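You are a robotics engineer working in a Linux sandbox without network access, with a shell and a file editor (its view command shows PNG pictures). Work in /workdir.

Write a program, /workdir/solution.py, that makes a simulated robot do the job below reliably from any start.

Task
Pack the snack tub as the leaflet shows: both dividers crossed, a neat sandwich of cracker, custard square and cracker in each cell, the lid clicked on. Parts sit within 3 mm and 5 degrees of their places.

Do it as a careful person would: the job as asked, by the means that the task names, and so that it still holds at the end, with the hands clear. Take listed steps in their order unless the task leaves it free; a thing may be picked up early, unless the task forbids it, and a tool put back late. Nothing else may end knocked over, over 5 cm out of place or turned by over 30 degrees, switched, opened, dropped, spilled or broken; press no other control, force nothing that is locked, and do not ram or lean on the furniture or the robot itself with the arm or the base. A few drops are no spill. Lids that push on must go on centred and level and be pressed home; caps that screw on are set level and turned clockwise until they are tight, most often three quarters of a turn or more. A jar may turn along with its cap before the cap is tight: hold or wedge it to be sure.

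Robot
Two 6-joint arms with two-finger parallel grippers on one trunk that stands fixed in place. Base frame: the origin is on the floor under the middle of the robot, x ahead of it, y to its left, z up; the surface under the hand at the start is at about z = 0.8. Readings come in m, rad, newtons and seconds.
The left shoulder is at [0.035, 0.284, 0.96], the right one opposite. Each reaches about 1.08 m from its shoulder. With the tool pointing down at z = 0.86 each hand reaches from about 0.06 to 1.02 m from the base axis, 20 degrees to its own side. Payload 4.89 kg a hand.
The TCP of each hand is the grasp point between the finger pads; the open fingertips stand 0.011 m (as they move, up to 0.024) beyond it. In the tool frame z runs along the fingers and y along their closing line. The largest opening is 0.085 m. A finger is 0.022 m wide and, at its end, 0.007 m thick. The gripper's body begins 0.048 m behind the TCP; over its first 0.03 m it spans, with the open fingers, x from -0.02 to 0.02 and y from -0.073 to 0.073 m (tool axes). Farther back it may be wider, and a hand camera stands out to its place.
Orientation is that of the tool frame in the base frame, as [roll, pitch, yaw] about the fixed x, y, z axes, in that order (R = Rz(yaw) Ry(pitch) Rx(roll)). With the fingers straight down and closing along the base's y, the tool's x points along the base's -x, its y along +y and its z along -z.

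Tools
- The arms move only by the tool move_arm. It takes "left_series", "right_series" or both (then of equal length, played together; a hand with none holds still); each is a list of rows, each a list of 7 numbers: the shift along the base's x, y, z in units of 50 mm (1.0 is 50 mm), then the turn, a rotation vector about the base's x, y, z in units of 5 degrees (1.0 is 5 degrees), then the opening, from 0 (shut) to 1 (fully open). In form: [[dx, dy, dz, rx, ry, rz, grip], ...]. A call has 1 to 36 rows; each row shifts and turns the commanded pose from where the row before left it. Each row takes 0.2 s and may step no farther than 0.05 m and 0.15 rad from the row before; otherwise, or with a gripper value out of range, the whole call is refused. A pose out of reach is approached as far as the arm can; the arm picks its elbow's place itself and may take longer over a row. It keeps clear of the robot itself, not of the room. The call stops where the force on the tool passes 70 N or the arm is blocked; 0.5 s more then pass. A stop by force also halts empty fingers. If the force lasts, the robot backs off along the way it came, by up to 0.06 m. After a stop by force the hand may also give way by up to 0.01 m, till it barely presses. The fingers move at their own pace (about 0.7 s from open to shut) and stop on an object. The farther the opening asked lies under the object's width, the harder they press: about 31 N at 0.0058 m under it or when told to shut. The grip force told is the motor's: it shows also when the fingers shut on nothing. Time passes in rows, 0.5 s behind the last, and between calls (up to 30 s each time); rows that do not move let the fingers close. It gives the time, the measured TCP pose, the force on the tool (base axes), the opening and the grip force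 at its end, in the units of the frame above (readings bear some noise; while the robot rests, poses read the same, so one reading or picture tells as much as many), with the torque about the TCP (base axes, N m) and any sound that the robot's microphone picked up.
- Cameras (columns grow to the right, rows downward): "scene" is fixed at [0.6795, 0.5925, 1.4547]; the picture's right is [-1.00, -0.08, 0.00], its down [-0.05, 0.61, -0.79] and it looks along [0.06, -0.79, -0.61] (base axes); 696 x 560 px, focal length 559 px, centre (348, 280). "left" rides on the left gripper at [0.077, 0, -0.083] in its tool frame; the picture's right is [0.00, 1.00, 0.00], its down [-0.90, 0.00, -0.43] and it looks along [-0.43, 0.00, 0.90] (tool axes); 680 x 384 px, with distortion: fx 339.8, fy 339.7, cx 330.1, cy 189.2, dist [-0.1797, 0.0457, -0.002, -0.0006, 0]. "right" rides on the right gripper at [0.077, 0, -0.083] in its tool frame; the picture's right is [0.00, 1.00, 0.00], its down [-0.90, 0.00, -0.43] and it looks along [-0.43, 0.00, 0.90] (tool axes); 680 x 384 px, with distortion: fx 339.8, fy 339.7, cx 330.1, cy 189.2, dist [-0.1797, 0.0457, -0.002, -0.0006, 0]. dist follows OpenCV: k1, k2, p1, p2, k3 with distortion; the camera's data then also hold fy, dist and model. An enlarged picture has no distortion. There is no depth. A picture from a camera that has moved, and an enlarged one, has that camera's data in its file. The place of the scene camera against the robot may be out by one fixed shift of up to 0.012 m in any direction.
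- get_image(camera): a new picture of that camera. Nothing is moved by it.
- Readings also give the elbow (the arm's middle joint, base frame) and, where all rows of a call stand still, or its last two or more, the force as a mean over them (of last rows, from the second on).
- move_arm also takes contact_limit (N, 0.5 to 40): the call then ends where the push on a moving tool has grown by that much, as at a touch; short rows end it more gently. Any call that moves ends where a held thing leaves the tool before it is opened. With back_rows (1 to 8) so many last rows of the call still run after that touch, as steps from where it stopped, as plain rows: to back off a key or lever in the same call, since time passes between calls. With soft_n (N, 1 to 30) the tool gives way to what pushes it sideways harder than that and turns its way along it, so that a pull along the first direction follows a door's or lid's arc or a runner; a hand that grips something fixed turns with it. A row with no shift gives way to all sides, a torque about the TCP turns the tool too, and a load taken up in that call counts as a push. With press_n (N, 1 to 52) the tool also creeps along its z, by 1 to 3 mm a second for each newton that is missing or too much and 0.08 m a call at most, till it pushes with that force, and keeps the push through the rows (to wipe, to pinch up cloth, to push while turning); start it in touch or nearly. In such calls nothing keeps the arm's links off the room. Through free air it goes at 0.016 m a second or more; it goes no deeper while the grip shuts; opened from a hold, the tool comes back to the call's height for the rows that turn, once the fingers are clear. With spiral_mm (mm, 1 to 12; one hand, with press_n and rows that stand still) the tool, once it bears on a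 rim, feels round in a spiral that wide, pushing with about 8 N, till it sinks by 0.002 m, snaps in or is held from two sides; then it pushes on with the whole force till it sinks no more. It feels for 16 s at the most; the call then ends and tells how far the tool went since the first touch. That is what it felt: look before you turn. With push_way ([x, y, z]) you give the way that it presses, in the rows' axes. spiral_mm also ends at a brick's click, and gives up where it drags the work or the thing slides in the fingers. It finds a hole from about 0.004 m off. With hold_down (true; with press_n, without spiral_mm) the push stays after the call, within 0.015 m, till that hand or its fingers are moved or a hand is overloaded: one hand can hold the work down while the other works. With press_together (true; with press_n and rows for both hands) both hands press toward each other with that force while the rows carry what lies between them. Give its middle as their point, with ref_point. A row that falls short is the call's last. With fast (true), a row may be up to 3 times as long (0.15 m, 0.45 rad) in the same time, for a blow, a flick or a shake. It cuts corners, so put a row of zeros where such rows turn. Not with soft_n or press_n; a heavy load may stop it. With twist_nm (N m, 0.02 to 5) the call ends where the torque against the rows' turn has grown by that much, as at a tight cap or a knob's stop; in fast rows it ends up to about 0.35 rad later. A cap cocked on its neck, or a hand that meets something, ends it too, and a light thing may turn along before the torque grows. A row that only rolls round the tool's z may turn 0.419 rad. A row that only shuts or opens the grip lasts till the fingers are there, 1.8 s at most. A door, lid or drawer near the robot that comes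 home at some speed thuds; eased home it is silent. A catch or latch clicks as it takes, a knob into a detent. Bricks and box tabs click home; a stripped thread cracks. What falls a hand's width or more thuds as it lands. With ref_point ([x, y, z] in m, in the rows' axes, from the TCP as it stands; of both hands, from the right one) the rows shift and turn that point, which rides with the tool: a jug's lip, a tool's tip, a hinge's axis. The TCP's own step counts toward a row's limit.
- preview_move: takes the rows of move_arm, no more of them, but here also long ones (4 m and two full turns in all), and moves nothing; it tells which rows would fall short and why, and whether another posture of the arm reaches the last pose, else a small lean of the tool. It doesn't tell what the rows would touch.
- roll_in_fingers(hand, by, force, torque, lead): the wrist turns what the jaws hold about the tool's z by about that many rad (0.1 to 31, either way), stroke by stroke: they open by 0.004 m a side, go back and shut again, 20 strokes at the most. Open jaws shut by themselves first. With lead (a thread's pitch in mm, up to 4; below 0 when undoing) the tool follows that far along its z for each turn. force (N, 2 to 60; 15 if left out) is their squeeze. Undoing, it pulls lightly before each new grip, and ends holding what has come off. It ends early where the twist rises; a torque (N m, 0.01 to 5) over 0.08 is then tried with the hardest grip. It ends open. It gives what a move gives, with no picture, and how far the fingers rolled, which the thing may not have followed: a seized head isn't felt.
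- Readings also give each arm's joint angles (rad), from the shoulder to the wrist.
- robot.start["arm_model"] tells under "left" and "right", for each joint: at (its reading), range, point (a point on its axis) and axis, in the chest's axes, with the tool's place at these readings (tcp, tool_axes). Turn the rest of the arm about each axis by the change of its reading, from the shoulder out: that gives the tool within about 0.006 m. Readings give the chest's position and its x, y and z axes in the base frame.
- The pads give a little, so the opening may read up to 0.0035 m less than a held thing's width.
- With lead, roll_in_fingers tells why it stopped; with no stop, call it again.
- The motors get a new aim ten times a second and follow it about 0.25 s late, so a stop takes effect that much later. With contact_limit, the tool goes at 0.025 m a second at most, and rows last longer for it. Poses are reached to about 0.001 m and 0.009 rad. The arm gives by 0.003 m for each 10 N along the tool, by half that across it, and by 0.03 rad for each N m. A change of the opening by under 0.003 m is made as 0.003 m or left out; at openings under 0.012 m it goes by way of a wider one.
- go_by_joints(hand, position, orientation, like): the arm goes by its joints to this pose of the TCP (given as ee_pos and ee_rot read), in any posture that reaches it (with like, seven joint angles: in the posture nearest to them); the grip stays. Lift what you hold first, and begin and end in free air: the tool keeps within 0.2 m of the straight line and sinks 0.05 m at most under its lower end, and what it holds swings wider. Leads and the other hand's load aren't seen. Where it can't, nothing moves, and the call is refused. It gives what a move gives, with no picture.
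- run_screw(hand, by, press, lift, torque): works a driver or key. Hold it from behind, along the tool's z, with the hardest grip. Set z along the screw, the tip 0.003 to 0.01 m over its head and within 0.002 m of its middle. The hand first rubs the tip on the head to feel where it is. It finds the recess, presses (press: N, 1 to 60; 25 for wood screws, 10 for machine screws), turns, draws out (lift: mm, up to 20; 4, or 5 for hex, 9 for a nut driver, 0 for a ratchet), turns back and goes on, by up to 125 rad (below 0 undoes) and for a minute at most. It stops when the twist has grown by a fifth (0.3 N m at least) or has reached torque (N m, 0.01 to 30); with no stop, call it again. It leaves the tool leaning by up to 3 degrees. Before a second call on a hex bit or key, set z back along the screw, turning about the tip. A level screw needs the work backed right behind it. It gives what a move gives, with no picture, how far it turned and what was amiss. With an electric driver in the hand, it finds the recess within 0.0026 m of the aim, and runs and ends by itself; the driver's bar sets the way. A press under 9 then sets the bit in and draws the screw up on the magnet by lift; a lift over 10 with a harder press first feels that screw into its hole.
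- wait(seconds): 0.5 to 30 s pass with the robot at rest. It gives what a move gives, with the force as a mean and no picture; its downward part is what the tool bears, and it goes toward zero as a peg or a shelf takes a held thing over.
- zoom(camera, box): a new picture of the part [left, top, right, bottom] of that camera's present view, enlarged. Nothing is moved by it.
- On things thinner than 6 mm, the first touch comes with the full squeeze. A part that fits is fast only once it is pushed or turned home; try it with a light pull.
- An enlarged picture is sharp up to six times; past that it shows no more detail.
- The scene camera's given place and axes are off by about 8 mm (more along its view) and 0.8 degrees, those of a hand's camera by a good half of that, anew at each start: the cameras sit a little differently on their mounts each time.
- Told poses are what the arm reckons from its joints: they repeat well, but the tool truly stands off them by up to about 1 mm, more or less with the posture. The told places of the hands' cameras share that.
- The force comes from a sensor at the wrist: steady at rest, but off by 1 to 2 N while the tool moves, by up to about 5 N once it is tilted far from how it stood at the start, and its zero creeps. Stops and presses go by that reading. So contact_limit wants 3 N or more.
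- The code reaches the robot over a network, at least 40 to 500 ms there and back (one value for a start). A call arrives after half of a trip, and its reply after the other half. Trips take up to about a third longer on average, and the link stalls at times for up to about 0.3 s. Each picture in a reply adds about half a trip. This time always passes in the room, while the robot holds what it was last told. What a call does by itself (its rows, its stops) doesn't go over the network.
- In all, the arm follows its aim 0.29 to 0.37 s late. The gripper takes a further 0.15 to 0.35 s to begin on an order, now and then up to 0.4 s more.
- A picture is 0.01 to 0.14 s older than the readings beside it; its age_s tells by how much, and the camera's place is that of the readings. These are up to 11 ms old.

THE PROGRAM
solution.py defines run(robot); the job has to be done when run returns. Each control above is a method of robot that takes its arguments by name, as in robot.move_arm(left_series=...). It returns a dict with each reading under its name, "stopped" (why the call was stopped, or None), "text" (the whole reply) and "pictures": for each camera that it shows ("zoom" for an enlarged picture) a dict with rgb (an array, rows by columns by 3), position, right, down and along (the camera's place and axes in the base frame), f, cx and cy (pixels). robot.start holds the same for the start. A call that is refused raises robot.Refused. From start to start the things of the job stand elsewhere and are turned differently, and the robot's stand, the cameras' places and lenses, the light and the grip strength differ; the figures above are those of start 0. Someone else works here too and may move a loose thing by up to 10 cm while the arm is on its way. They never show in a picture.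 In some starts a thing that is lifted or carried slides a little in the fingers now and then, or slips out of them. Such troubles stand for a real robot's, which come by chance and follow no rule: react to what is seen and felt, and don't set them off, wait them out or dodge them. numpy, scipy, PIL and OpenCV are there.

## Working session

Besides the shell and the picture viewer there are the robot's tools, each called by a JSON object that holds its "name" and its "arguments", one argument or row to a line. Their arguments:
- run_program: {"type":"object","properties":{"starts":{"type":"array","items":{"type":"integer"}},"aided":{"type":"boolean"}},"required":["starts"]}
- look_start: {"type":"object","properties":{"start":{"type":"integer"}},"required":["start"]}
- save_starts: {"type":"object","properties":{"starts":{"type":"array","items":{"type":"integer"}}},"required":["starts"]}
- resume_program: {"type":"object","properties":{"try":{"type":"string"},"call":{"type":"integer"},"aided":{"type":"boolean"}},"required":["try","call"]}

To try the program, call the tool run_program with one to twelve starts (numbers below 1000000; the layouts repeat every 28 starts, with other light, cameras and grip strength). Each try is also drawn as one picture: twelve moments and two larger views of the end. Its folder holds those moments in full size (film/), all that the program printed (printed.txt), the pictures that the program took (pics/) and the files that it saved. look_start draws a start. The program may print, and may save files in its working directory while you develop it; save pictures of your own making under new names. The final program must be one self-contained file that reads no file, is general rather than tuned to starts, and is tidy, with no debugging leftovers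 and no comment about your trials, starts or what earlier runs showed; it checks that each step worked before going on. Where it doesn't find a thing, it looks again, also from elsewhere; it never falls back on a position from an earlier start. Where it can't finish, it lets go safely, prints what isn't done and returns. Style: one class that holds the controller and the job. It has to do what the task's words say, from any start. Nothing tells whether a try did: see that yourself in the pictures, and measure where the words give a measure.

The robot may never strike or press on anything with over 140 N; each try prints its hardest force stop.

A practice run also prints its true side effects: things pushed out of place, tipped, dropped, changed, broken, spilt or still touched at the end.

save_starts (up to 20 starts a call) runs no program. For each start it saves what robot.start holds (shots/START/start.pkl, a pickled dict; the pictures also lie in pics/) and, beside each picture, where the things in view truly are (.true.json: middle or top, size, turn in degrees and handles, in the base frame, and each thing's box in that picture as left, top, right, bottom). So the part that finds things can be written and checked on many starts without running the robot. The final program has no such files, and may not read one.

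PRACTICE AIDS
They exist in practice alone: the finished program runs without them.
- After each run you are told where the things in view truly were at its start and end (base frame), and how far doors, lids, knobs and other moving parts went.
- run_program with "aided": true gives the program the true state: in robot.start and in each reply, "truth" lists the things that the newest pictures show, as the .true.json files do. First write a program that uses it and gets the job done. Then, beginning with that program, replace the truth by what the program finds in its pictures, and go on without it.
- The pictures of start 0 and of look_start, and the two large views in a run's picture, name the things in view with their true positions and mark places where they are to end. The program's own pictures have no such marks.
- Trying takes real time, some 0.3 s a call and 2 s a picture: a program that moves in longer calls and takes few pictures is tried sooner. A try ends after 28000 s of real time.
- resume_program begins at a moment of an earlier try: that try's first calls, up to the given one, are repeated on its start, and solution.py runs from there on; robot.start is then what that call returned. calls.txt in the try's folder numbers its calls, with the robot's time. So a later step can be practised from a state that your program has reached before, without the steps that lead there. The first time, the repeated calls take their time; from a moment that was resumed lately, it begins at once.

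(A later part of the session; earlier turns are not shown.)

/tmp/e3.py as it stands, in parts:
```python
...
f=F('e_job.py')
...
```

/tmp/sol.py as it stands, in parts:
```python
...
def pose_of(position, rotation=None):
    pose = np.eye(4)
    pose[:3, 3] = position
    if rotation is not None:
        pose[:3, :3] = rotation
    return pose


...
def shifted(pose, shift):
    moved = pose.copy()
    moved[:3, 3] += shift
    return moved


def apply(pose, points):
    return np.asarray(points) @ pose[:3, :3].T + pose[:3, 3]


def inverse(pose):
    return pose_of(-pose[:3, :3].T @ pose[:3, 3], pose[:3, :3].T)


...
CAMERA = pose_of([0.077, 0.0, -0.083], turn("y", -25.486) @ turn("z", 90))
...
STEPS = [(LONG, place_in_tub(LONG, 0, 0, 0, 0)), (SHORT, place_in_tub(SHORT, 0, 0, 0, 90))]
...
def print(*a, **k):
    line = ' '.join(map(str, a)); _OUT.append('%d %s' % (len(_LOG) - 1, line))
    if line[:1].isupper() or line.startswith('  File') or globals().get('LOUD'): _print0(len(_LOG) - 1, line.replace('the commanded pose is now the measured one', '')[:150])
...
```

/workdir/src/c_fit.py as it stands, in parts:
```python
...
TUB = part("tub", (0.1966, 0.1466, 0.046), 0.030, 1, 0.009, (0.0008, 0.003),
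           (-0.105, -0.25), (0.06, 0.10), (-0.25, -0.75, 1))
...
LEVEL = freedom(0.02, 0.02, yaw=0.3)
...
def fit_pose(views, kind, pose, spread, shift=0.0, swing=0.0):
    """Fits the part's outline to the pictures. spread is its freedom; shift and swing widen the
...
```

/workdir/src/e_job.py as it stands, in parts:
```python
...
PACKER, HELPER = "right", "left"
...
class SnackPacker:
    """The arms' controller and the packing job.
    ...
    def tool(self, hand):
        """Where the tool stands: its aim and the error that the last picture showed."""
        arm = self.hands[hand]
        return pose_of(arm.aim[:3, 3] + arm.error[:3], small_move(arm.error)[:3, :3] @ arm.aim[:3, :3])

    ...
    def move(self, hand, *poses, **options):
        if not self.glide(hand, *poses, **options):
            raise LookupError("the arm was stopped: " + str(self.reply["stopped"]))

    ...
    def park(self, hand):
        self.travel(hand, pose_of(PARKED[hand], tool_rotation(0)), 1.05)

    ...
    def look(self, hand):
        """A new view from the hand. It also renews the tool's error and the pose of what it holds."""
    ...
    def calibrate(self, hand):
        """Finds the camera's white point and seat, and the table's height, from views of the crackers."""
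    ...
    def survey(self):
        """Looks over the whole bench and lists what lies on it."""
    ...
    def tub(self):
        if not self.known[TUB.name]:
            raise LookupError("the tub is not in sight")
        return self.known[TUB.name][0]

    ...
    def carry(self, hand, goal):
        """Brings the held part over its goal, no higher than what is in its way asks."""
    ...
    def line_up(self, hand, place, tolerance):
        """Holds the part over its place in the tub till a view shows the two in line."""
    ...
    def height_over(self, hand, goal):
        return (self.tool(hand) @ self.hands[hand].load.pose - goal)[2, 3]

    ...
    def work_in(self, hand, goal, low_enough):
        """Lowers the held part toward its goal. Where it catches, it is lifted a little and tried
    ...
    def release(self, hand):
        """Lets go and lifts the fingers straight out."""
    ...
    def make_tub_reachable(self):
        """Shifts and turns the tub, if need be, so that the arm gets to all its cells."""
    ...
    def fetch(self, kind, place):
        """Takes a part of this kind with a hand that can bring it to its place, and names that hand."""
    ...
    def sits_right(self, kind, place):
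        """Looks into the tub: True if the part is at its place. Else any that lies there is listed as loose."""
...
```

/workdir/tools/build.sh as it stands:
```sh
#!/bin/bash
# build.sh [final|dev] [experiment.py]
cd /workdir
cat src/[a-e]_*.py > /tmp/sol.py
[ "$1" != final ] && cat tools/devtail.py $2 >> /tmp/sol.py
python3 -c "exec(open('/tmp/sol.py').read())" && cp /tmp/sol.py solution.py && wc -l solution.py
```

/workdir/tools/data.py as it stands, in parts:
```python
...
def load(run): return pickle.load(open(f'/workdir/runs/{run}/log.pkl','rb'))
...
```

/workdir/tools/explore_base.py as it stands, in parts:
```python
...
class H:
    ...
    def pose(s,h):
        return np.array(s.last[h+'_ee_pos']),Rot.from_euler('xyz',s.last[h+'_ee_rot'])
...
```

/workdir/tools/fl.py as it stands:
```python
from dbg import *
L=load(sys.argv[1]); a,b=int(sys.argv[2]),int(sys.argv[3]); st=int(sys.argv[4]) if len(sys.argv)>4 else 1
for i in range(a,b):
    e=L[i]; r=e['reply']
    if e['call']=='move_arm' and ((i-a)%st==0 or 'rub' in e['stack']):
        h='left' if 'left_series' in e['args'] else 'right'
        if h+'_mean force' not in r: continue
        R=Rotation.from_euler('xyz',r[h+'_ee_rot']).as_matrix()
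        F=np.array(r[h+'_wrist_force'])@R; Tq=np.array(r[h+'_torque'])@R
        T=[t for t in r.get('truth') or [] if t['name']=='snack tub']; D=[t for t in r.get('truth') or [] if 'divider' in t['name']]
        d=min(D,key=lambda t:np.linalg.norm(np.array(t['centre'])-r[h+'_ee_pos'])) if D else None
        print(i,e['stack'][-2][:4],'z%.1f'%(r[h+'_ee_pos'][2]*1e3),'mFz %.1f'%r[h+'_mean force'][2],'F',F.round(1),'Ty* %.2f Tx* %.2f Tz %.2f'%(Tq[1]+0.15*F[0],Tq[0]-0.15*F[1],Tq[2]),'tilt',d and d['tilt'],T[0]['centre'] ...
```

```bash
cd /workdir/tools; for s in 3 10; do echo == $s; awk '/caught/{printf "%s:%.1f/%s ", $1,$4*1000,$5; next} {print}' ../runs/022_start$s/out.txt | sed 's/Try.*\] \(True\|the\)/\1/' | cut -c1-400; done; python3 fl.py 022_start3 290 360 1 | cut -c1-92
```

```text
== 3
122    sags [ 0.0008 -0.0003]
149:39.4/0 153:40.7/7 176:29.6/6 181:30.3/7 187:29.7/6 217:15.5/5 236:5.4/0 236 True 149 0 [0.907, -0.136]
286:27.9/0 291:28.7/7 297:28.1/6 302:28.7/5 307:28.7/4 313:28.1/3 319:28.1/2 325:28.1/1 352:15.5/0 366:8.3/0 372:8.5/7 377:9.1/6 383:8.5/5 388:9.1/4 393:9.1/3 398:9.1/2 403:9.1/1 408:9.1/0 408 the long divider doesn't go down 171 2 [0.909, -0.14]
457:29.8/0 463:29.9/7 469:29.9/6 473:31.1/5 480:29.3/4 486:29.9/3 492:29.9/2 498:29.9/1 503:30.5/0 503 the long divider doesn't find its grooves 94 3 [0.91, -0.142]
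533:40.3/0 540:39.8/7 548:39.2/6 555:39.8/5 562:39.8/4 569:39.8/3 617:15.5/2 635:6.0/0 635 True 131 2 [0.91, -0.142]
642 long divider [0. 0.] off [-0.   0.5  1.2] -0.2 0.2 tub moved [-2.3  0.1]
642 Sits True
== 10
126    sags [ 0.0108 -0.0043]
149:41.3/0 156:40.8/7 163:40.8/6 203:21.4/5 209:21.5/7 217:20.3/6 223:21.5/5 239:15.5/4 265:1.2/0 265 True 178 0 [0.867, -0.168]
294:39.8/0 341:15.5/7 367:1.2/0 367 True 101 0 [0.867, -0.168]
420:23.9/0 425:24.6/7 440:18.9/6 452:15.5/7 479:0.6/0 479 True 111 0 [0.869, -0.168]
551:15.5/0 575:2.4/0 575 True 95 0 [0.868, -0.167]
582 long divider [0. 0.] off [0.  0.2 1.1] -0.0 0.0 tub moved [ 0.1 -0.2]
582 Sits True
631    sags [-0.0002 -0.0007]
673:29.7/0 679:29.9/7 702:19.7/6 709:19.4/7 714:20.5/6 719:20.5/5 732:16.1/4 736:14.9/0 765:1.2/7 765 True 170 0 [0.867, -0.167]
790:39.1/0 796:39.3/7 802:39.3/6 809:38.7/5 816:38.7/4 823:38.7/3 863:19.1/2 868:19.9/7 873:19.9/6 878:19.9/5 884:19.4/4 888:20.5/3 900:16.1/2 904:14.9/0 910:15.0/7 915:15.6/6 944:1.2/5 944 True 178 0 [0.867, -0.167]
1075:44.8/0 1131:15.5/7 1157:1.2/0 1157 True 212 1 [0.866, -0.167]
1188:38.6/0 1195:38.1/7 1202:38.1/6 1208:38.7/5 1253:15.5/4 1280:0.6/0 1280 True 122 1 [0.865, -0.167]
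1287 short divider [0. 0.] off [-0.  -0.5  1.5] 0.0 0.2 tub moved [0.1 1.4]
1287 Sits True
290 sink z871.2 mFz 0.8 F [ 0.2 -0.2 -0.7] Ty* 0.04 Tx* -0.01 Tz -0.01 tilt 1 [0.907, -0.136
291 sink z870.9 mFz 2.2 F [-0.2 -0.4 -2.8] Ty* 0.10 Tx* 0.03 Tz 0.00 tilt 1 [0.907, -0.136]
293 sink z872.3 mFz -0.6 F [ 0.2 -0.4  0.7] Ty* 0.00 Tx* -0.03 Tz 0.00 tilt 1 [0.907, -0.136
294 sink z871.4 mFz -0.3 F [-0.1 -0.6  0.2] Ty* 0.02 Tx* -0.02 Tz -0.02 tilt 1 [0.907, -0.13
295 sink z871.4 mFz -0.3 F [-0.1 -0.5  0.3] Ty* -0.00 Tx* -0.03 Tz -0.01 tilt 1 [0.907, -0.1
296 sink z870.9 mFz 1.0 F [-0.1 -0.8 -1.2] Ty* 0.09 Tx* 0.01 Tz -0.03 tilt 1 [0.907, -0.137]
297 sink z870.8 mFz 2.1 F [-0.2 -0.4 -2.3] Ty* 0.13 Tx* -0.00 Tz -0.03 tilt 0 [0.907, -0.137
299 sink z872.4 mFz -0.6 F [ 1.1 -1.   0.5] Ty* 0.06 Tx* 0.01 Tz -0.02 tilt 1 [0.907, -0.135
300 sink z871.3 mFz -0.3 F [ 0.2 -0.8  0.3] Ty* 0.04 Tx* -0.01 Tz -0.03 tilt 1 [0.907, -0.13
301 sink z871.3 mFz -0.3 F [ 0.3 -1.   0.4] Ty* 0.05 Tx* 0.02 Tz -0.03 tilt 1 [0.907, -0.135
302 sink z870.9 mFz 1.1 F [-0.  -1.2 -1.3] Ty* 0.13 Tx* 0.03 Tz -0.03 tilt 0 [0.907, -0.135]
304 sink z871.9 mFz -0.5 F [-0.5 -0.6  0.5] Ty* -0.01 Tx* 0.01 Tz -0.01 tilt 1 [0.907, -0.13
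305 sink z871.9 mFz -0.5 F [-0.4 -0.5  0.4] Ty* 0.01 Tx* 0.00 Tz -0.01 tilt 1 [0.907, -0.137
306 sink z871.3 mFz -0.7 F [-0.2  0.2  1. ] Ty* 0.03 Tx* 0.01 Tz -0.01 tilt 1 [0.907, -0.137
307 sink z870.9 mFz 0.7 F [-0.3 -0.  -0.9] Ty* 0.12 Tx* 0.04 Tz -0.01 tilt 0 [0.907, -0.137]
309 sink z871.8 mFz -0.9 F [ 0.5 -0.2  1. ] Ty* 0.06 Tx* -0.01 Tz -0.02 tilt 1 [0.907, -0.13
310 sink z871.8 mFz -0.9 F [ 0.6 -0.2  1. ] Ty* 0.04 Tx* -0.00 Tz -0.01 tilt 1 [0.907, -0.13
311 sink z871.1 mFz -0.4 F [ 0.4 -0.3  0.3] Ty* 0.05 Tx* -0.01 Tz -0.02 tilt 1 [0.907, -0.13
312 sink z871.1 mFz -0.3 F [ 0.7 -0.4  0.3] Ty* 0.06 Tx* -0.00 Tz -0.02 tilt 1 [0.907, -0.13
313 sink z870.9 mFz 1.4 F [ 0.4 -0.6 -1.6] Ty* 0.11 Tx* 0.03 Tz -0.02 tilt 0 [0.907, -0.135]
315 sink z872.4 mFz -0.1 F [ 0.1 -0.7  0.2] Ty* 0.03 Tx* -0.01 Tz -0.01 tilt 1 [0.907, -0.13
316 sink z871.2 mFz -0.0 F [ 0.1 -0.1 -0.1] Ty* 0.01 Tx* -0.01 Tz -0.01 tilt 1 [0.907, -0.13
317 sink z871.2 mFz -0.0 F [-0.1 -0.3  0.3] Ty* 0.01 Tx* 0.00 Tz -0.01 tilt 1 [0.907, -0.138
318 sink z870.9 mFz 1.1 F [ 0.1 -0.4 -1.4] Ty* 0.10 Tx* 0.01 Tz -0.02 tilt 0 [0.907, -0.138]
319 sink z870.8 mFz 2.4 F [-0.2 -0.4 -2.4] Ty* 0.11 Tx* 0.01 Tz -0.02 tilt 0 [0.907, -0.138]
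321 sink z872.0 mFz -0.8 F [ 0.6 -0.8  0.9] Ty* 0.09 Tx* 0.01 Tz -0.04 tilt 1 [0.907, -0.134
322 sink z872.0 mFz -0.8 F [ 0.2 -0.5  1. ] Ty* 0.07 Tx* -0.01 Tz -0.04 tilt 1 [0.907, -0.13
323 sink z871.1 mFz -0.3 F [ 0.5 -0.9  0.1] Ty* 0.08 Tx* 0.00 Tz -0.02 tilt 1 [0.907, -0.134
324 sink z871.1 mFz -0.2 F [ 0.4 -0.9  0.2] Ty* 0.08 Tx* -0.01 Tz -0.03 tilt 1 [0.907, -0.13
325 sink z870.8 mFz 1.5 F [ 0.2 -1.  -1.6] Ty* 0.12 Tx* 0.03 Tz -0.05 tilt 0 [0.907, -0.134]
327 sink z872.2 mFz -0.1 F [-0.6 -0.5  0.3] Ty* 0.02 Tx* -0.02 Tz 0.01 tilt 1 [0.907, -0.138
328 sink z872.3 mFz -0.1 F [-0.4 -0.7  0. ] Ty* 0.04 Tx* -0.02 Tz 0.01 tilt 1 [0.907, -0.138
329 sink z871.1 mFz -0.4 F [-0.2 -0.7  0.4] Ty* -0.02 Tx* -0.01 Tz 0.00 tilt 1 [0.907, -0.13
330 sink z870.2 mFz 0.0 F [-0.4  0.1 -0.1] Ty* 0.01 Tx* -0.03 Tz -0.01 tilt 1 [0.907, -0.139
331 sink z870.2 mFz 0.0 F [-0.3 -0.1  0.1] Ty* 0.02 Tx* -0.01 Tz 0.00 tilt 1 [0.907, -0.139]
332 sink z869.1 mFz 0.4 F [-0.1 -0.3 -0.4] Ty* 0.02 Tx* -0.01 Tz -0.01 tilt 1 [0.907, -0.139
333 sink z869.1 mFz 0.4 F [-0.1 -0.4 -0.3] Ty* 0.01 Tx* -0.01 Tz -0.01 tilt 1 [0.907, -0.139
334 sink z867.9 mFz 0.2 F [ 0.2 -0.1 -0. ] Ty* 0.02 Tx* 0.00 Tz -0.03 tilt 1 [0.907, -0.139]
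335 sink z867.0 mFz 0.5 F [ 0.2 -0.7 -0.6] Ty* 0.03 Tx* -0.01 Tz -0.01 tilt 1 [0.907, -0.139
336 sink z867.1 mFz 0.6 F [ 0.1 -0.8 -0.3] Ty* 0.02 Tx* -0.01 Tz -0.03 tilt 1 [0.907, -0.139
337 sink z865.9 mFz 0.2 F [ 0.2 -0.5 -0.1] Ty* 0.03 Tx* -0.02 Tz -0.01 tilt 1 [0.907, -0.139
338 sink z865.9 mFz 0.2 F [ 0.  -0.6 -0.2] Ty* 0.03 Tx* -0.02 Tz -0.03 tilt 1 [0.907, -0.139
339 sink z865.0 mFz 0.2 F [ 0.2 -0.4 -0. ] Ty* -0.00 Tx* -0.05 Tz -0.02 tilt 1 [0.907, -0.13
340 sink z865.1 mFz 0.2 F [ 0.4 -0.3 -0.3] Ty* 0.03 Tx* -0.04 Tz -0.02 tilt 1 [0.907, -0.139
341 sink z863.9 mFz 0.6 F [-0.2 -0.9 -0.6] Ty* 0.05 Tx* -0.01 Tz -0.03 tilt 1 [0.907, -0.139
342 sink z863.0 mFz 0.8 F [-0.  -0.5 -1. ] Ty* 0.03 Tx* -0.01 Tz -0.02 tilt 1 [0.907, -0.139
343 sink z863.0 mFz 0.9 F [ 0.3 -0.8 -0.9] Ty* 0.04 Tx* -0.00 Tz -0.02 tilt 1 [0.907, -0.139
344 sink z861.8 mFz 0.2 F [ 0.1 -0.7 -0.2] Ty* 0.00 Tx* -0.01 Tz -0.01 tilt 1 [0.907, -0.139
345 sink z861.7 mFz 0.1 F [ 0.  -0.5 -0.1] Ty* 0.01 Tx* -0.02 Tz -0.02 tilt 1 [0.907, -0.139
346 sink z860.6 mFz 0.2 F [-0.1 -0.6 -0.4] Ty* 0.02 Tx* -0.00 Tz -0.03 tilt 1 [0.907, -0.139
347 sink z860.6 mFz 0.2 F [-0.1 -0.4 -0.2] Ty* 0.02 Tx* -0.02 Tz -0.02 tilt 1 [0.907, -0.139
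348 sink z859.8 mFz -0.1 F [-0.2 -0.1  0.3] Ty* 0.04 Tx* -0.01 Tz -0.03 tilt 1 [0.907, -0.13
349 sink z858.9 mFz -0.1 F [-0.4 -0.5  0. ] Ty* 0.03 Tx* 0.00 Tz -0.03 tilt 1 [0.907, -0.139
350 sink z858.9 mFz -0.0 F [-0.2 -0.6  0. ] Ty* 0.02 Tx* -0.00 Tz -0.02 tilt 1 [0.907, -0.13
351 sink z857.6 mFz 0.7 F [ 0.1 -0.2 -0.7] Ty* 0.03 Tx* -0.01 Tz -0.03 tilt 1 [0.907, -0.139
352 sink z857.6 mFz 0.8 F [ 0.2 -0.3 -0.9] Ty* 0.04 Tx* -0.02 Tz -0.01 tilt 1 [0.907, -0.139
354 sink z857.8 mFz 0.3 F [ 1.   0.2 -0.3] Ty* 0.01 Tx* -0.01 Tz -0.02 tilt 1 [0.908, -0.139
355 sink z857.8 mFz 0.3 F [ 1.   0.5 -0.4] Ty* 0.02 Tx* -0.03 Tz -0.03 tilt 1 [0.908, -0.139
356 sink z856.6 mFz 0.0 F [0.9 0.5 0.2] Ty* 0.04 Tx* -0.04 Tz -0.03 tilt 1 [0.908, -0.139]
357 sink z856.7 mFz 0.0 F [0.6 0.6 0. ] Ty* 0.04 Tx* -0.02 Tz -0.04 tilt 1 [0.908, -0.139]
358 sink z855.7 mFz -0.5 F [ 0.3 -0.5  0.4] Ty* 0.04 Tx* 0.00 Tz -0.03 tilt 1 [0.908, -0.139
359 sink z854.7 mFz -0.6 F [0.2 0.1 0.5] Ty* 0.04 Tx* -0.01 Tz -0.04 tilt 1 [0.908, -0.139]
```

```bash
cd /workdir/tools; python3 slides.py 022_start10 | head -5; cat > x_gap.py <<'EOF'
def experiment(robot):
    """play of the dividers in the tub"""
    P=SnackPacker(robot)
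    P.calibrate(PACKER); P.park(HELPER); P.hands[HELPER].seat=np.eye(4); P.hands[HELPER].white=P.hands[PACKER].white
    P.survey(); P.make_tub_reachable()
    for kind,place in STEPS[:2]:
        hand=P.fetch(kind,place); load=P.hands[hand].load
        P.carry(hand,P.tub@place); P.line_up(hand,place,0.0004)
        for low in (0.036,0.025,0.011):
            ok=P.work_in(hand,P.tub@place,low+0.002); base=P.tool(hand); out=[]
            for axis in (0,) if low>0.02 else (0,1):
                rel=[]
                for s in (0.003,-0.003):
                    P.move(hand,shifted(base,base[:3,axis]*s*[1,1,0]),step=0.001)
                    v=P.look(hand); f=fit_pose([v],TUB,P.tub,LEVEL,0.005,1); P.known[TUB.name]=[f.pose]
                    rel.append(apply(inverse(v.told@inverse(CAMERA)),f.pose[:3,3])[axis])
                P.move(hand,shifted(base,base[:3,axis]*0.0004*[1,1,0]),step=0.001); P.move(hand,base)
                out.append(round((rel[1]-rel[0])*1e3,2))
            print('Play',kind.name,ok,round(P.height_over(hand,P.tub@place),4),out)
        P.work_in(hand,P.tub@place,0.006)
        P.release(hand); print('Sits',P.sits_right(kind,place)); P.packed.append((kind,place))
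EOF
./build.sh dev /workdir/tools/x_gap.py
```

```text
start10 96 long d gauge_divider/sink/feel [1. 0. 4. 0. 3.] 
start10 129 long d insert_divider/line_up/move [-1. -0. -1. -1. -3.] 
start10 816 short  work_in/sink/feel [ 0. -0. -0.  0.  3.] 
start10 901 short  insert_divider/move [-1. -1. -0.  0. -3.] 
start10 949 short  look_round/travel/move [ 0.  1.  1.  0. 15.] 
1436 solution.py
```

{"name": "run_program", "arguments": {
  "starts": [0],
  "aided": true
}}

```text
start 0: the program ran to its end; ended at 642 s after 348 calls; force stops 0; side effects: none; picture: runs/023_start0/film.png
truly, at the start (base frame, m): snack tub middle [0.894, -0.205, 0.823], turned 91.0 degrees; long divider middle [0.891, -0.437, 0.823], turned -104.0 degrees; short divider middle [0.836, -0.424, 0.823], turned -104.0 degrees; plain cracker middle [0.662, 0.111, 0.817], turned -90.0 degrees; plain cracker middle [0.732, 0.109, 0.817], turned -90.0 degrees; custard square middle [0.649, -0.247, 0.813], turned -93.0 degrees; plain cracker middle [0.66, 0.021, 0.817], turned -92.0 degrees; plain cracker middle [0.73, 0.019, 0.817], turned -93.0 degrees; custard square middle [0.74, -0.354, 0.813], turned -19.0 degrees; plain cracker middle [0.658, -0.069, 0.817], turned -92.0 degrees; plain cracker middle [0.728, -0.071, 0.817], turned -93.0 degrees; custard square middle [0.718, -0.471, 0.805], turned 70.0 degrees; plain cracker middle [0.657, -0.159, 0.817], turned -89.0 degrees; plain cracker middle [0.727, -0.161, 0.817], turned -90.0 degrees; custard square middle [0.759, -0.254, 0.813], turned 168.0 degrees; snack tub lid middle [0.898, 0.083, 0.814], turned -87.0 degrees
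truly, at the end (base frame, m): snack tub middle [0.893, -0.208, 0.823], turned 91.0 degrees; long divider middle [0.893, -0.208, 0.819], turned -89.0 degrees; short divider middle [0.893, -0.208, 0.819], turned 1.0 degrees; plain cracker middle [0.662, 0.111, 0.817], turned -90.0 degrees; plain cracker middle [0.732, 0.109, 0.817], turned -90.0 degrees; custard square middle [0.649, -0.247, 0.813], turned -93.0 degrees; plain cracker middle [0.66, 0.021, 0.817], turned -92.0 degrees; plain cracker middle [0.73, 0.019, 0.817], turned -93.0 degrees; custard square middle [0.74, -0.354, 0.813], turned -19.0 degrees; plain cracker middle [0.658, -0.069, 0.817], turned -92.0 degrees; plain cracker middle [0.728, -0.071, 0.817], turned -93.0 degrees; custard square middle [0.718, -0.471, 0.805], turned 70.0 degrees; plain cracker middle [0.657, -0.159, 0.817], turned -89.0 degrees; plain cracker middle [0.727, -0.161, 0.817], turned -90.0 degrees; custard square middle [0.759, -0.254, 0.813], turned 168.0 degrees; snack tub lid middle [0.898, 0.083, 0.814], turned -87.0 degrees
82 Play long divider True 0.036 [np.float64(1.26)]
108 Play long divider True 0.025 [np.float64(5.05)]
145 Play long divider True 0.011 [np.float64(-0.34), np.float64(1.62)]
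198 Sits True
245 Play short divider True 0.036 [np.float64(1.5)]
271 Play short divider True 0.025 [np.float64(1.3)]
321 Play short divider True 0.011 [np.float64(1.18), np.float64(1.58)]
348 Sits True
```

```bash
cd /workdir/tools; cat > t_z.py <<'EOF'
from dbg import *
L=load(sys.argv[1]); a,b=int(sys.argv[2]),int(sys.argv[3])
def told(r): return pose_of(r['right_ee_pos'],Rotation.from_euler('xyz',r['right_ee_rot']).as_matrix())
aim=told(L[0]['reply']); prev=aim
for i,e in enumerate(L):
    if e['call']!='move_arm' or 'right_series' not in e['args']: continue
    S=np.array(e['args']['right_series']); r=e['reply']; before=aim
    for row in S: aim=pose_of(aim[:3,3]+row[:3]*0.05,Rotation.from_rotvec(np.radians(row[3:6]*5)).as_matrix()@aim[:3,:3])
    t=told(r)
    if r['stopped']: aim=t
    if a<=i<b:
        d=lambda p,q:(np.round((p-q)[:3,3]*1e3,1),np.round(np.degrees(Rotation.from_matrix(p[:3,:3]@q[:3,:3].T).as_rotvec()),2))
        print(i,e['stack'][-2][:6],len(S),'cmd',*d(aim,before),'err',*d(t,aim),r['right_joint angles'][-3:])
EOF
python3 t_z.py 020_start10 570 622 | sed 's/  */ /g' | cut -c1-140 | awk 'NR<4 || NR>24'; python3 t_z.py 022_start3 122 140 | sed 's/  */ /g' | cut -c1-140
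```

```text
570 sink 5 cmd [ 0. 0. -0.6] [0. 0. 0.] err [ 1.1 -0.3 -3.6] [0.07 0.18 0.06] [1.819, 1.571, 0.208]
571 sink 5 cmd [ 0. 0. -0.6] [0. 0. 0.] err [ 1.1 -0.3 -3. ] [0.07 0.18 0.06] [1.819, 1.571, 0.208]
572 sink 5 cmd [ 0. 0. -0.6] [0. 0. 0.] err [ 1. -0.2 -3.4] [0.07 0.18 0.06] [1.82, 1.571, 0.208]
594 sink 5 cmd [ 0. 0. -0.6] [0. 0. 0.] err [ 1.1 -0.2 -3.6] [0.07 0.18 0.06] [1.847, 1.571, 0.208]
595 sink 5 cmd [ 0. 0. -0.6] [0. 0. 0.] err [ 1.1 -0.2 -3. ] [0.07 0.18 0.06] [1.847, 1.571, 0.208]
596 sink 5 cmd [ 0. 0. -0.6] [0. 0. 0.] err [ 1.1 -0.1 -3.6] [0.07 0.18 0.06] [1.848, 1.571, 0.208]
597 sink 5 cmd [ 0. 0. -0.6] [0. 0. 0.] err [ 1.4 -0.1 -3.5] [0.06 0.13 0.06] [1.854, 1.571, 0.208]
598 rub 18 cmd [0. 0. 0.] [0. 0. 0.] err [ 1.5 -0.2 -3.2] [0.07 0.18 0.06] [1.85, 1.571, 0.208]
599 sink 5 cmd [0. 0. 0.] [0. 0. 0.] err [ 1.5 -0.1 -3.3] [0.07 0.18 0.06] [1.85, 1.571, 0.208]
600 sink 5 cmd [ 0. 0. -0.6] [0. 0. 0.] err [ 1.5 -0.1 -3.1] [0.06 0.01 0.06] [1.857, 1.571, 0.209]
601 rub 29 cmd [0. 0. 0.] [-0. -0. -0.] err [ 1.4 -0.1 -3.1] [ 0.05 -0.1 0.06] [1.859, 1.571, 0.209]
602 sink 5 cmd [0. 0. 0.] [0. 0. 0.] err [ 1.4 -0.1 -3.1] [ 0.05 -0.1 0.06] [1.859, 1.571, 0.209]
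603 sink 5 cmd [ 0. 0. -0.6] [0. 0. 0.] err [ 1.3 -0. -2.9] [ 0.04 -0.27 0.06] [1.866, 1.573, 0.209]
604 rub 29 cmd [0. 0. 0.] [ 0. -0. 0.] err [ 1.1 -0.3 -2.6] [0.06 0.01 0.17] [1.857, 1.571, 0.208]
605 sink 5 cmd [0. 0. 0.] [0. 0. 0.] err [ 1.1 -0.3 -2.6] [0.06 0.01 0.17] [1.859, 1.571, 0.208]
606 sink 5 cmd [ 0. 0. -0.6] [0. 0. 0.] err [ 1.2 -0.3 -2.2] [ 0.05 -0.1 0.17] [1.861, 1.571, 0.208]
607 rub 18 cmd [0. 0. 0.] [0. 0. 0.] err [ 0.8 -0.5 -2.5] [ 0.04 -0.22 0.17] [1.866, 1.571, 0.208]
608 sink 5 cmd [0. 0. 0.] [0. 0. 0.] err [ 0.9 -0.5 -2.6] [ 0.04 -0.22 0.17] [1.866, 1.571, 0.208]
609 rub 31 cmd [0. 0. 0.] [0. 0. 0.] err [ 1. 0.1 -2.9] [ 0.04 -0.22 0.17] [1.866, 1.571, 0.208]
610 sink 5 cmd [0. 0. 0.] [0. 0. 0.] err [ 1.1 -0. -2.9] [ 0.04 -0.22 0.17] [1.866, 1.571, 0.208]
611 rub 36 cmd [-0. -0.5 -0. ] [-0. 0. -0.56] err [ 1.1 -0.2 -3.9] [-0. 0.13 0.21] [1.857, 1.573, 0.215]
612 rub 15 cmd [0. 0.5 0. ] [ 0. -0. 0.56] err [ 0.6 0.2 -3.9] [-0.18 0.14 0.17] [1.857, 1.573, 0.209]
613 sink 5 cmd [0. 0. 0.] [0. 0. 0.] err [ 0.6 0.2 -3.9] [-0.18 0.14 0.17] [1.857, 1.573, 0.209]
614 sink 5 cmd [ 0. 0. -0.6] [0. 0. 0.] err [ 0.6 0.2 -3.3] [-0.18 0.14 0.17] [1.857, 1.573, 0.208]
615 sink 5 cmd [ 0. 0. -0.6] [0. 0. 0.] err [ 0.5 0.2 -3.9] [-0.18 0.14 0.17] [1.859, 1.573, 0.208]
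616 sink 5 cmd [ 0. 0. -0.6] [0. 0. 0.] err [ 0.5 0.1 -3.3] [-0.06 0.13 0.17] [1.859, 1.573, 0.208]
617 sink 5 cmd [ 0. 0. -0.6] [0. 0. 0.] err [ 0.5 0.1 -3.4] [-0.06 0.13 0.17] [1.861, 1.573, 0.208]
618 sink 5 cmd [ 0. 0. -0.6] [0. 0. 0.] err [ 0.5 0.1 -2.8] [-0.06 0.13 0.17] [1.861, 1.573, 0.208]
619 sink 5 cmd [ 0. 0. -0.6] [0. 0. 0.] err [ 0.5 -0. -3.3] [-0.06 0.13 0.17] [1.862, 1.573, 0.208]
620 sink 5 cmd [ 0. 0. -0.6] [0. 0. 0.] err [ 0.6 0.2 -3.7] [-0.06 0.13 0.17] [1.866, 1.573, 0.208]
621 sink 5 cmd [ 0. 0. -0.6] [0. 0. 0.] err [ 0.6 0.2 -3.1] [-0.06 0.13 0.17] [1.866, 1.573, 0.208]
122 sink 5 cmd [ 0. 0. -1.] [0. 0. 0.] err [-1.6 2. 0.2] [-0.2 0.15 0.1 ] [1.623, 1.581, -1.463]
123 gauge_ 2 cmd [0. 0. 7.1] [0. 0. 0.] err [-1.6 1.9 -0.2] [-0.03 0.16 0.1 ] [1.609, 1.578, -1.463]
125 line_u 3 cmd [0.3 5.9 0.4] [1.89 0.02 0.04] err [-0.9 1.5 -0.5] [-0.02 -0.05 0.06] [1.618, 1.545, -1.466]
127 line_u 2 cmd [-0.8 0.7 0.2] [-0.08 0.19 0.07] err [-1.7 1.4 0. ] [ 0.05 -0.24 -0.01] [1.623, 1.545, -1.464]
129 line_u 2 cmd [ 0.7 0.2 -0.4] [-0.07 0.16 0.06] err [-1.2 1.8 -0.6] [ 0.34 0.13 -0.06] [1.6, 1.541, -1.466]
131 insert 2 cmd [-0.6 0.6 0. ] [-0. 0.01 -0.35] err [-1.2 1.5 0.1] [0.35 0.12 0.29] [1.602, 1.541, -1.464]
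132 sink 5 cmd [0. 0. 0.] [0. 0. 0.] err [-1.2 1.5 0.1] [0.35 0.12 0.29] [1.602, 1.541, -1.464]
133 sink 5 cmd [ 0. 0. -0.6] [0. 0. 0.] err [-1.3 1.6 -0.3] [0.35 0.12 0.29] [1.606, 1.541, -1.464]
134 sink 5 cmd [ 0. 0. -0.6] [0. 0. 0.] err [-1.5 1.4 -0.2] [0.35 0.12 0.29] [1.607, 1.541, -1.464]
135 sink 5 cmd [ 0. 0. -0.6] [0. 0. 0.] err [-1.5 1.6 -0.3] [0.35 0.12 0.29] [1.607, 1.541, -1.464]
136 sink 5 cmd [ 0. 0. -0.6] [0. 0. 0.] err [-1.3 1.5 -0.7] [0.35 0.12 0.29] [1.611, 1.541, -1.464]
137 sink 5 cmd [ 0. 0. -0.6] [0. 0. 0.] err [-1.3 1.5 -0.1] [0.35 0.12 0.29] [1.611, 1.541, -1.464]
138 sink 5 cmd [ 0. 0. -0.6] [0. 0. 0.] err [-1.3 1.7 -0.4] [0.35 0.12 0.29] [1.613, 1.541, -1.464]
139 sink 5 cmd [ 0. 0. -0.6] [0. 0. 0.] err [-1.3 1.7 0.2] [0.35 0.12 0.29] [1.613, 1.541, -1.464]
```

```bash
cd /workdir; ls; ls tools runs; wc -l src/*; cat tools/build.sh; cat src/a_geometry.py src/b_views.py
```

```text
pics
runs
shots
solution.py
src
start0
tools
view
runs:
002_start1
004_start1
005_start1
006_start1
007_start0
007_start10
007_start11
007_start13
007_start15
007_start17
007_start19
007_start2
007_start22
007_start25
008_start0
009_start0
010_start0
011_start1
012_start1
013_start1
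014_start1
015_start1
016_start1
017_start1
018_start0
018_start19
018_start2
019_start10
019_start13
019_start14
019_start22
019_start25
019_start3
019_start5
019_start8
020_start0
020_start10
020_start22
020_start3
021_start0
022_start10
022_start22
022_start3
023_start0

tools:
build.sh
collect.py
data.py
dbg.py
devtail.py
ed.py
ev.py
explore_base.py
fl.py
k.py
mont.py
recorder.py
slides.py
t_calib.py
t_col.py
t_det.py
t_det2.py
t_end.py
t_fit.py
t_lay.py
t_like.py
t_mos.py
t_plan.py
t_prop.py
t_shape.py
t_x.py
t_z.py
truth.py
x_div.py
x_gap.py
x_lid.py
x_rib.py
x_small.py
   85 src/a_geometry.py
  129 src/b_views.py
  306 src/c_fit.py
  164 src/d_plan.py
  682 src/e_job.py
 1366 total
#!/bin/bash
# build.sh [final|dev] [experiment.py]
cd /workdir
cat src/[a-e]_*.py > /tmp/sol.py
[ "$1" != final ] && cat tools/devtail.py $2 >> /tmp/sol.py
python3 -c "exec(open('/tmp/sol.py').read())" && cp /tmp/sol.py solution.py && wc -l solution.py
"""Packs a snack tub: crossed dividers, four cracker sandwiches and the lid."""
from types import SimpleNamespace

import cv2
import numpy as np
from scipy.optimize import least_squares
from scipy.spatial.transform import Rotation

UP = np.array([0.0, 0.0, 1.0])
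FINGERS_DOWN = np.diag([-1.0, 1.0, -1.0])
MAX_OPENING = 0.085
TABLE_Z = 0.8


# ---------------------------------------------------------------- poses

def pose_of(position, rotation=None):
    pose = np.eye(4)
    pose[:3, 3] = position
    if rotation is not None:
        pose[:3, :3] = rotation
    return pose


def turn(axis, degrees):
    return Rotation.from_euler(axis, degrees, degrees=True).as_matrix()


def flat_pose(x, y, z, yaw):
    return pose_of([x, y, z], turn("z", yaw))


def small_move(twist):
    """The pose made of a shift and a rotation vector."""
    return pose_of(twist[:3], Rotation.from_rotvec(twist[3:]).as_matrix())


def shifted(pose, shift):
    moved = pose.copy()
    moved[:3, 3] += shift
    return moved


def apply(pose, points):
    return np.asarray(points) @ pose[:3, :3].T + pose[:3, 3]


def inverse(pose):
    return pose_of(-pose[:3, :3].T @ pose[:3, 3], pose[:3, :3].T)


def yaw_of(pose):
    return np.degrees(np.arctan2(pose[1, 0], pose[0, 0]))


def tilt_of(pose):
    return np.degrees(np.arccos(np.clip(abs(pose[2, 2]), 0.0, 1.0)))


def wrap(angle, period=360.0):
    return (angle + period / 2) % period - period / 2


def gap(a, b):
    """Distance of two poses in the table's plane."""
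    return np.linalg.norm(a[:2, 3] - b[:2, 3])


def tool_rotation(yaw, lean=0.0, roll=0.0):
    """Fingers down; at yaw 0 they close along y and a lean points them ahead."""
    return turn("z", yaw) @ FINGERS_DOWN @ turn("y", -lean) @ turn("x", roll)


def tool_yaw(pose):
    return np.degrees(np.arctan2(-pose[0, 1], pose[1, 1]))


def tip_length(opening):
    """How far the fingertips stand beyond the TCP: they swing on a parallel linkage."""
    return np.sqrt(0.0575 ** 2 - (opening / 2 - 0.0055) ** 2) - 0.033


def box_corners(low, high):
    return np.array([[x, y, z] for x in (low[0], high[0]) for y in (low[1], high[1])
                     for z in (low[2], high[2])])


# ---------------------------------------------------------------- pictures

def make_view(picture, correction=np.eye(4), rise=0.0):
    """A picture with its lens and its camera's pose, corrected for the camera's seat."""
    axes = np.column_stack([picture["right"], picture["down"], picture["along"]])
    told = pose_of(np.add(picture["position"], rise * UP), Rotation.from_matrix(axes).as_matrix())
    lens = np.array([[picture["f"], 0, picture["cx"]],
                     [0, picture.get("fy", picture["f"]), picture["cy"]], [0, 0, 1.0]])
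    rgb = np.asarray(picture["rgb"], np.float32)
    return SimpleNamespace(rgb=rgb, told=told, pose=told @ correction, lens=lens,
                           dist=np.array(picture.get("dist", np.zeros(5)), float),
                           clear=np.ones(rgb.shape[:2], np.float32), cues={},
                           light=float(np.percentile(rgb[::8, ::8, 1], 65)) + 10)


def project(view, points):
    local = apply(inverse(view.pose), points)
    depth = np.maximum(local[..., 2], 1e-3)
    x, y = np.clip(local[..., 0] / depth, -4, 4), np.clip(local[..., 1] / depth, -4, 4)
    k1, k2, p1, p2, k3 = view.dist
    r2 = x * x + y * y
    radial = 1 + r2 * (k1 + r2 * (k2 + r2 * k3))
    u = x * radial + 2 * p1 * x * y + p2 * (r2 + 2 * x * x)
    v = y * radial + p1 * (r2 + 2 * y * y) + 2 * p2 * x * y
    return np.stack([u * view.lens[0, 0] + view.lens[0, 2], v * view.lens[1, 1] + view.lens[1, 2]], -1)


def sample(image, pixels):
    """Bilinear samples at an array of rows of pixels; zero outside the picture."""
    pixels = np.asarray(pixels, np.float32)
    return cv2.remap(image, pixels[..., 0], pixels[..., 1], cv2.INTER_LINEAR,
                     borderMode=cv2.BORDER_CONSTANT, borderValue=0)


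def plane_grid(low, high, step, z):
    """Points of a level plane: rows run along x, columns along y."""
    x, y = np.meshgrid(np.arange(low[0], high[0], step), np.arange(low[1], high[1], step), indexing="ij")
    return np.stack([x, y, np.full_like(x, z)], -1)


def silhouette_mask(view, corners, margin):
    """The pixels that a convex body covers, grown by a margin in pixels."""
    share = np.linspace(0, 1, 5)[:, None, None, None]
    points = (corners[:, None] * share + corners[None] * (1 - share)).reshape(-1, 3)
    points = points[apply(inverse(view.pose), points)[:, 2] > 0.01]
    mask = np.zeros(view.clear.shape, np.uint8)
    if len(points) >= 3:
        hull = cv2.convexHull(np.clip(project(view, points), -3000, 3000).round().astype(np.int32))
        cv2.fillConvexPoly(mask, hull, 1)
        if margin > 0:
            cv2.polylines(mask, [hull], True, 1, 2 * int(margin))
    return mask > 0


def finger_boxes(opening):
    """Boxes (low and high corner, tool frame) that hold one finger and its links."""
    face, tip = opening / 2, tip_length(opening)
    return [((-0.011, face, tip - 0.038), (0.011, face + 0.0075, tip)),
            ((-0.008, face, tip - 0.038), (0.008, face + 0.0135, tip - 0.008)),
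            ((-0.0195, face, tip - 0.080), (0.0195, face + 0.013, tip - 0.040)),
            ((-0.010, face, tip - 0.085), (0.010, face + 0.032, tip - 0.045))]


def hide_fingers(view, tool, opening, margin):
    for low, high in finger_boxes(opening):
        for side in (1, -1):
            corners = apply(tool, box_corners(low, high) * [1, side, 1])
            view.clear[silhouette_mask(view, corners, margin)] = 0
    view.clear[:2] = view.clear[-14:] = view.clear[:, :2] = view.clear[:, -2:] = 0


# ---------------------------------------------------------------- camera seat

def track_texture(views, middle):
    """Rays (camera axes) to the same spots of texture in several views, NaN where unseen."""
    step = 0.0007
    grid = plane_grid(middle[:2] - 0.2, middle[:2] + 0.2, step, middle[2])
    flats, masks = [], []
    for view in views:
        pixels = project(view, grid)
        grey = np.log(sample(view.rgb.mean(2), pixels) + 8)
        detail = cv2.GaussianBlur(grey, (0, 0), 1.0) - cv2.GaussianBlur(grey, (0, 0), 7.0)
        flats.append((128 + 120 * np.tanh(detail * 7)).astype(np.uint8))
        masks.append(cv2.erode((sample(view.clear, pixels) > 0.99).astype(np.uint8), np.ones((25, 25))))
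    spots = cv2.goodFeaturesToTrack(flats[0], 700, 0.02, 8, mask=masks[0], blockSize=7)
    if spots is None:
        return np.zeros((0, len(views), 3))
    rays = np.full((len(spots), len(views), 3), np.nan)
    options = dict(winSize=(21, 21), maxLevel=3, criteria=(3, 40, 0.005))
    for k, view in enumerate(views):
        there, found, _ = cv2.calcOpticalFlowPyrLK(flats[0], flats[k], spots, None, **options)
        back, returned, _ = cv2.calcOpticalFlowPyrLK(flats[k], flats[0], there, None, **options)
        good = (found & returned).ravel().astype(bool) & (np.linalg.norm(back - spots, axis=2).ravel() < 0.4)
        good &= sample(masks[k], there).ravel() > 0
        points = grid[0, 0] + np.column_stack([there[:, 0, 1], there[:, 0, 0], np.zeros(len(there))]) * step
        local = apply(inverse(view.pose), points[good])
        rays[good, k] = local / np.linalg.norm(local, axis=1, keepdims=True)
    return rays[np.isfinite(rays[..., 0]).sum(1) >= 4]


def intersect_rays(poses, rays):
    """The point nearest to each bundle of rays, and how far each ray misses it."""
    seen = np.isfinite(rays[..., :1])
    ways = np.einsum("kij,nkj->nki", poses[:, :3, :3], np.nan_to_num(rays))
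    across = (np.eye(3) - ways[..., None] * ways[..., None, :]) * seen[..., None]
    origins = poses[:, :3, 3]
    points = np.linalg.solve(across.sum(1), np.einsum("nkij,kj->ni", across, origins)[..., None])[..., 0]
    return points, np.einsum("nkij,nkj->nki", across, points[:, None] - origins)


def solve_seat(views, middle):
    """How the camera sits against its told pose, so that all views agree; None if unsure."""
    told = np.array([view.told for view in views])
    twist = np.zeros(6)
    for _ in range(2):
        rays = track_texture(views, middle)
        for limit in (0.0015, 0.0007, None):
            if len(rays) < 25:
                return None
            twist = least_squares(lambda t: intersect_rays(told @ small_move(t), rays)[1].ravel() * 1e3,
                                  twist, loss="soft_l1", f_scale=0.2, x_scale=1e-3).x
            points, misses = intersect_rays(told @ small_move(twist), rays)
            if limit:
                rays = rays[np.linalg.norm(misses, axis=2).max(1) < limit]
        for view in views:
            view.pose = view.told @ small_move(twist)
    return SimpleNamespace(seat=small_move(twist), points=points)
```

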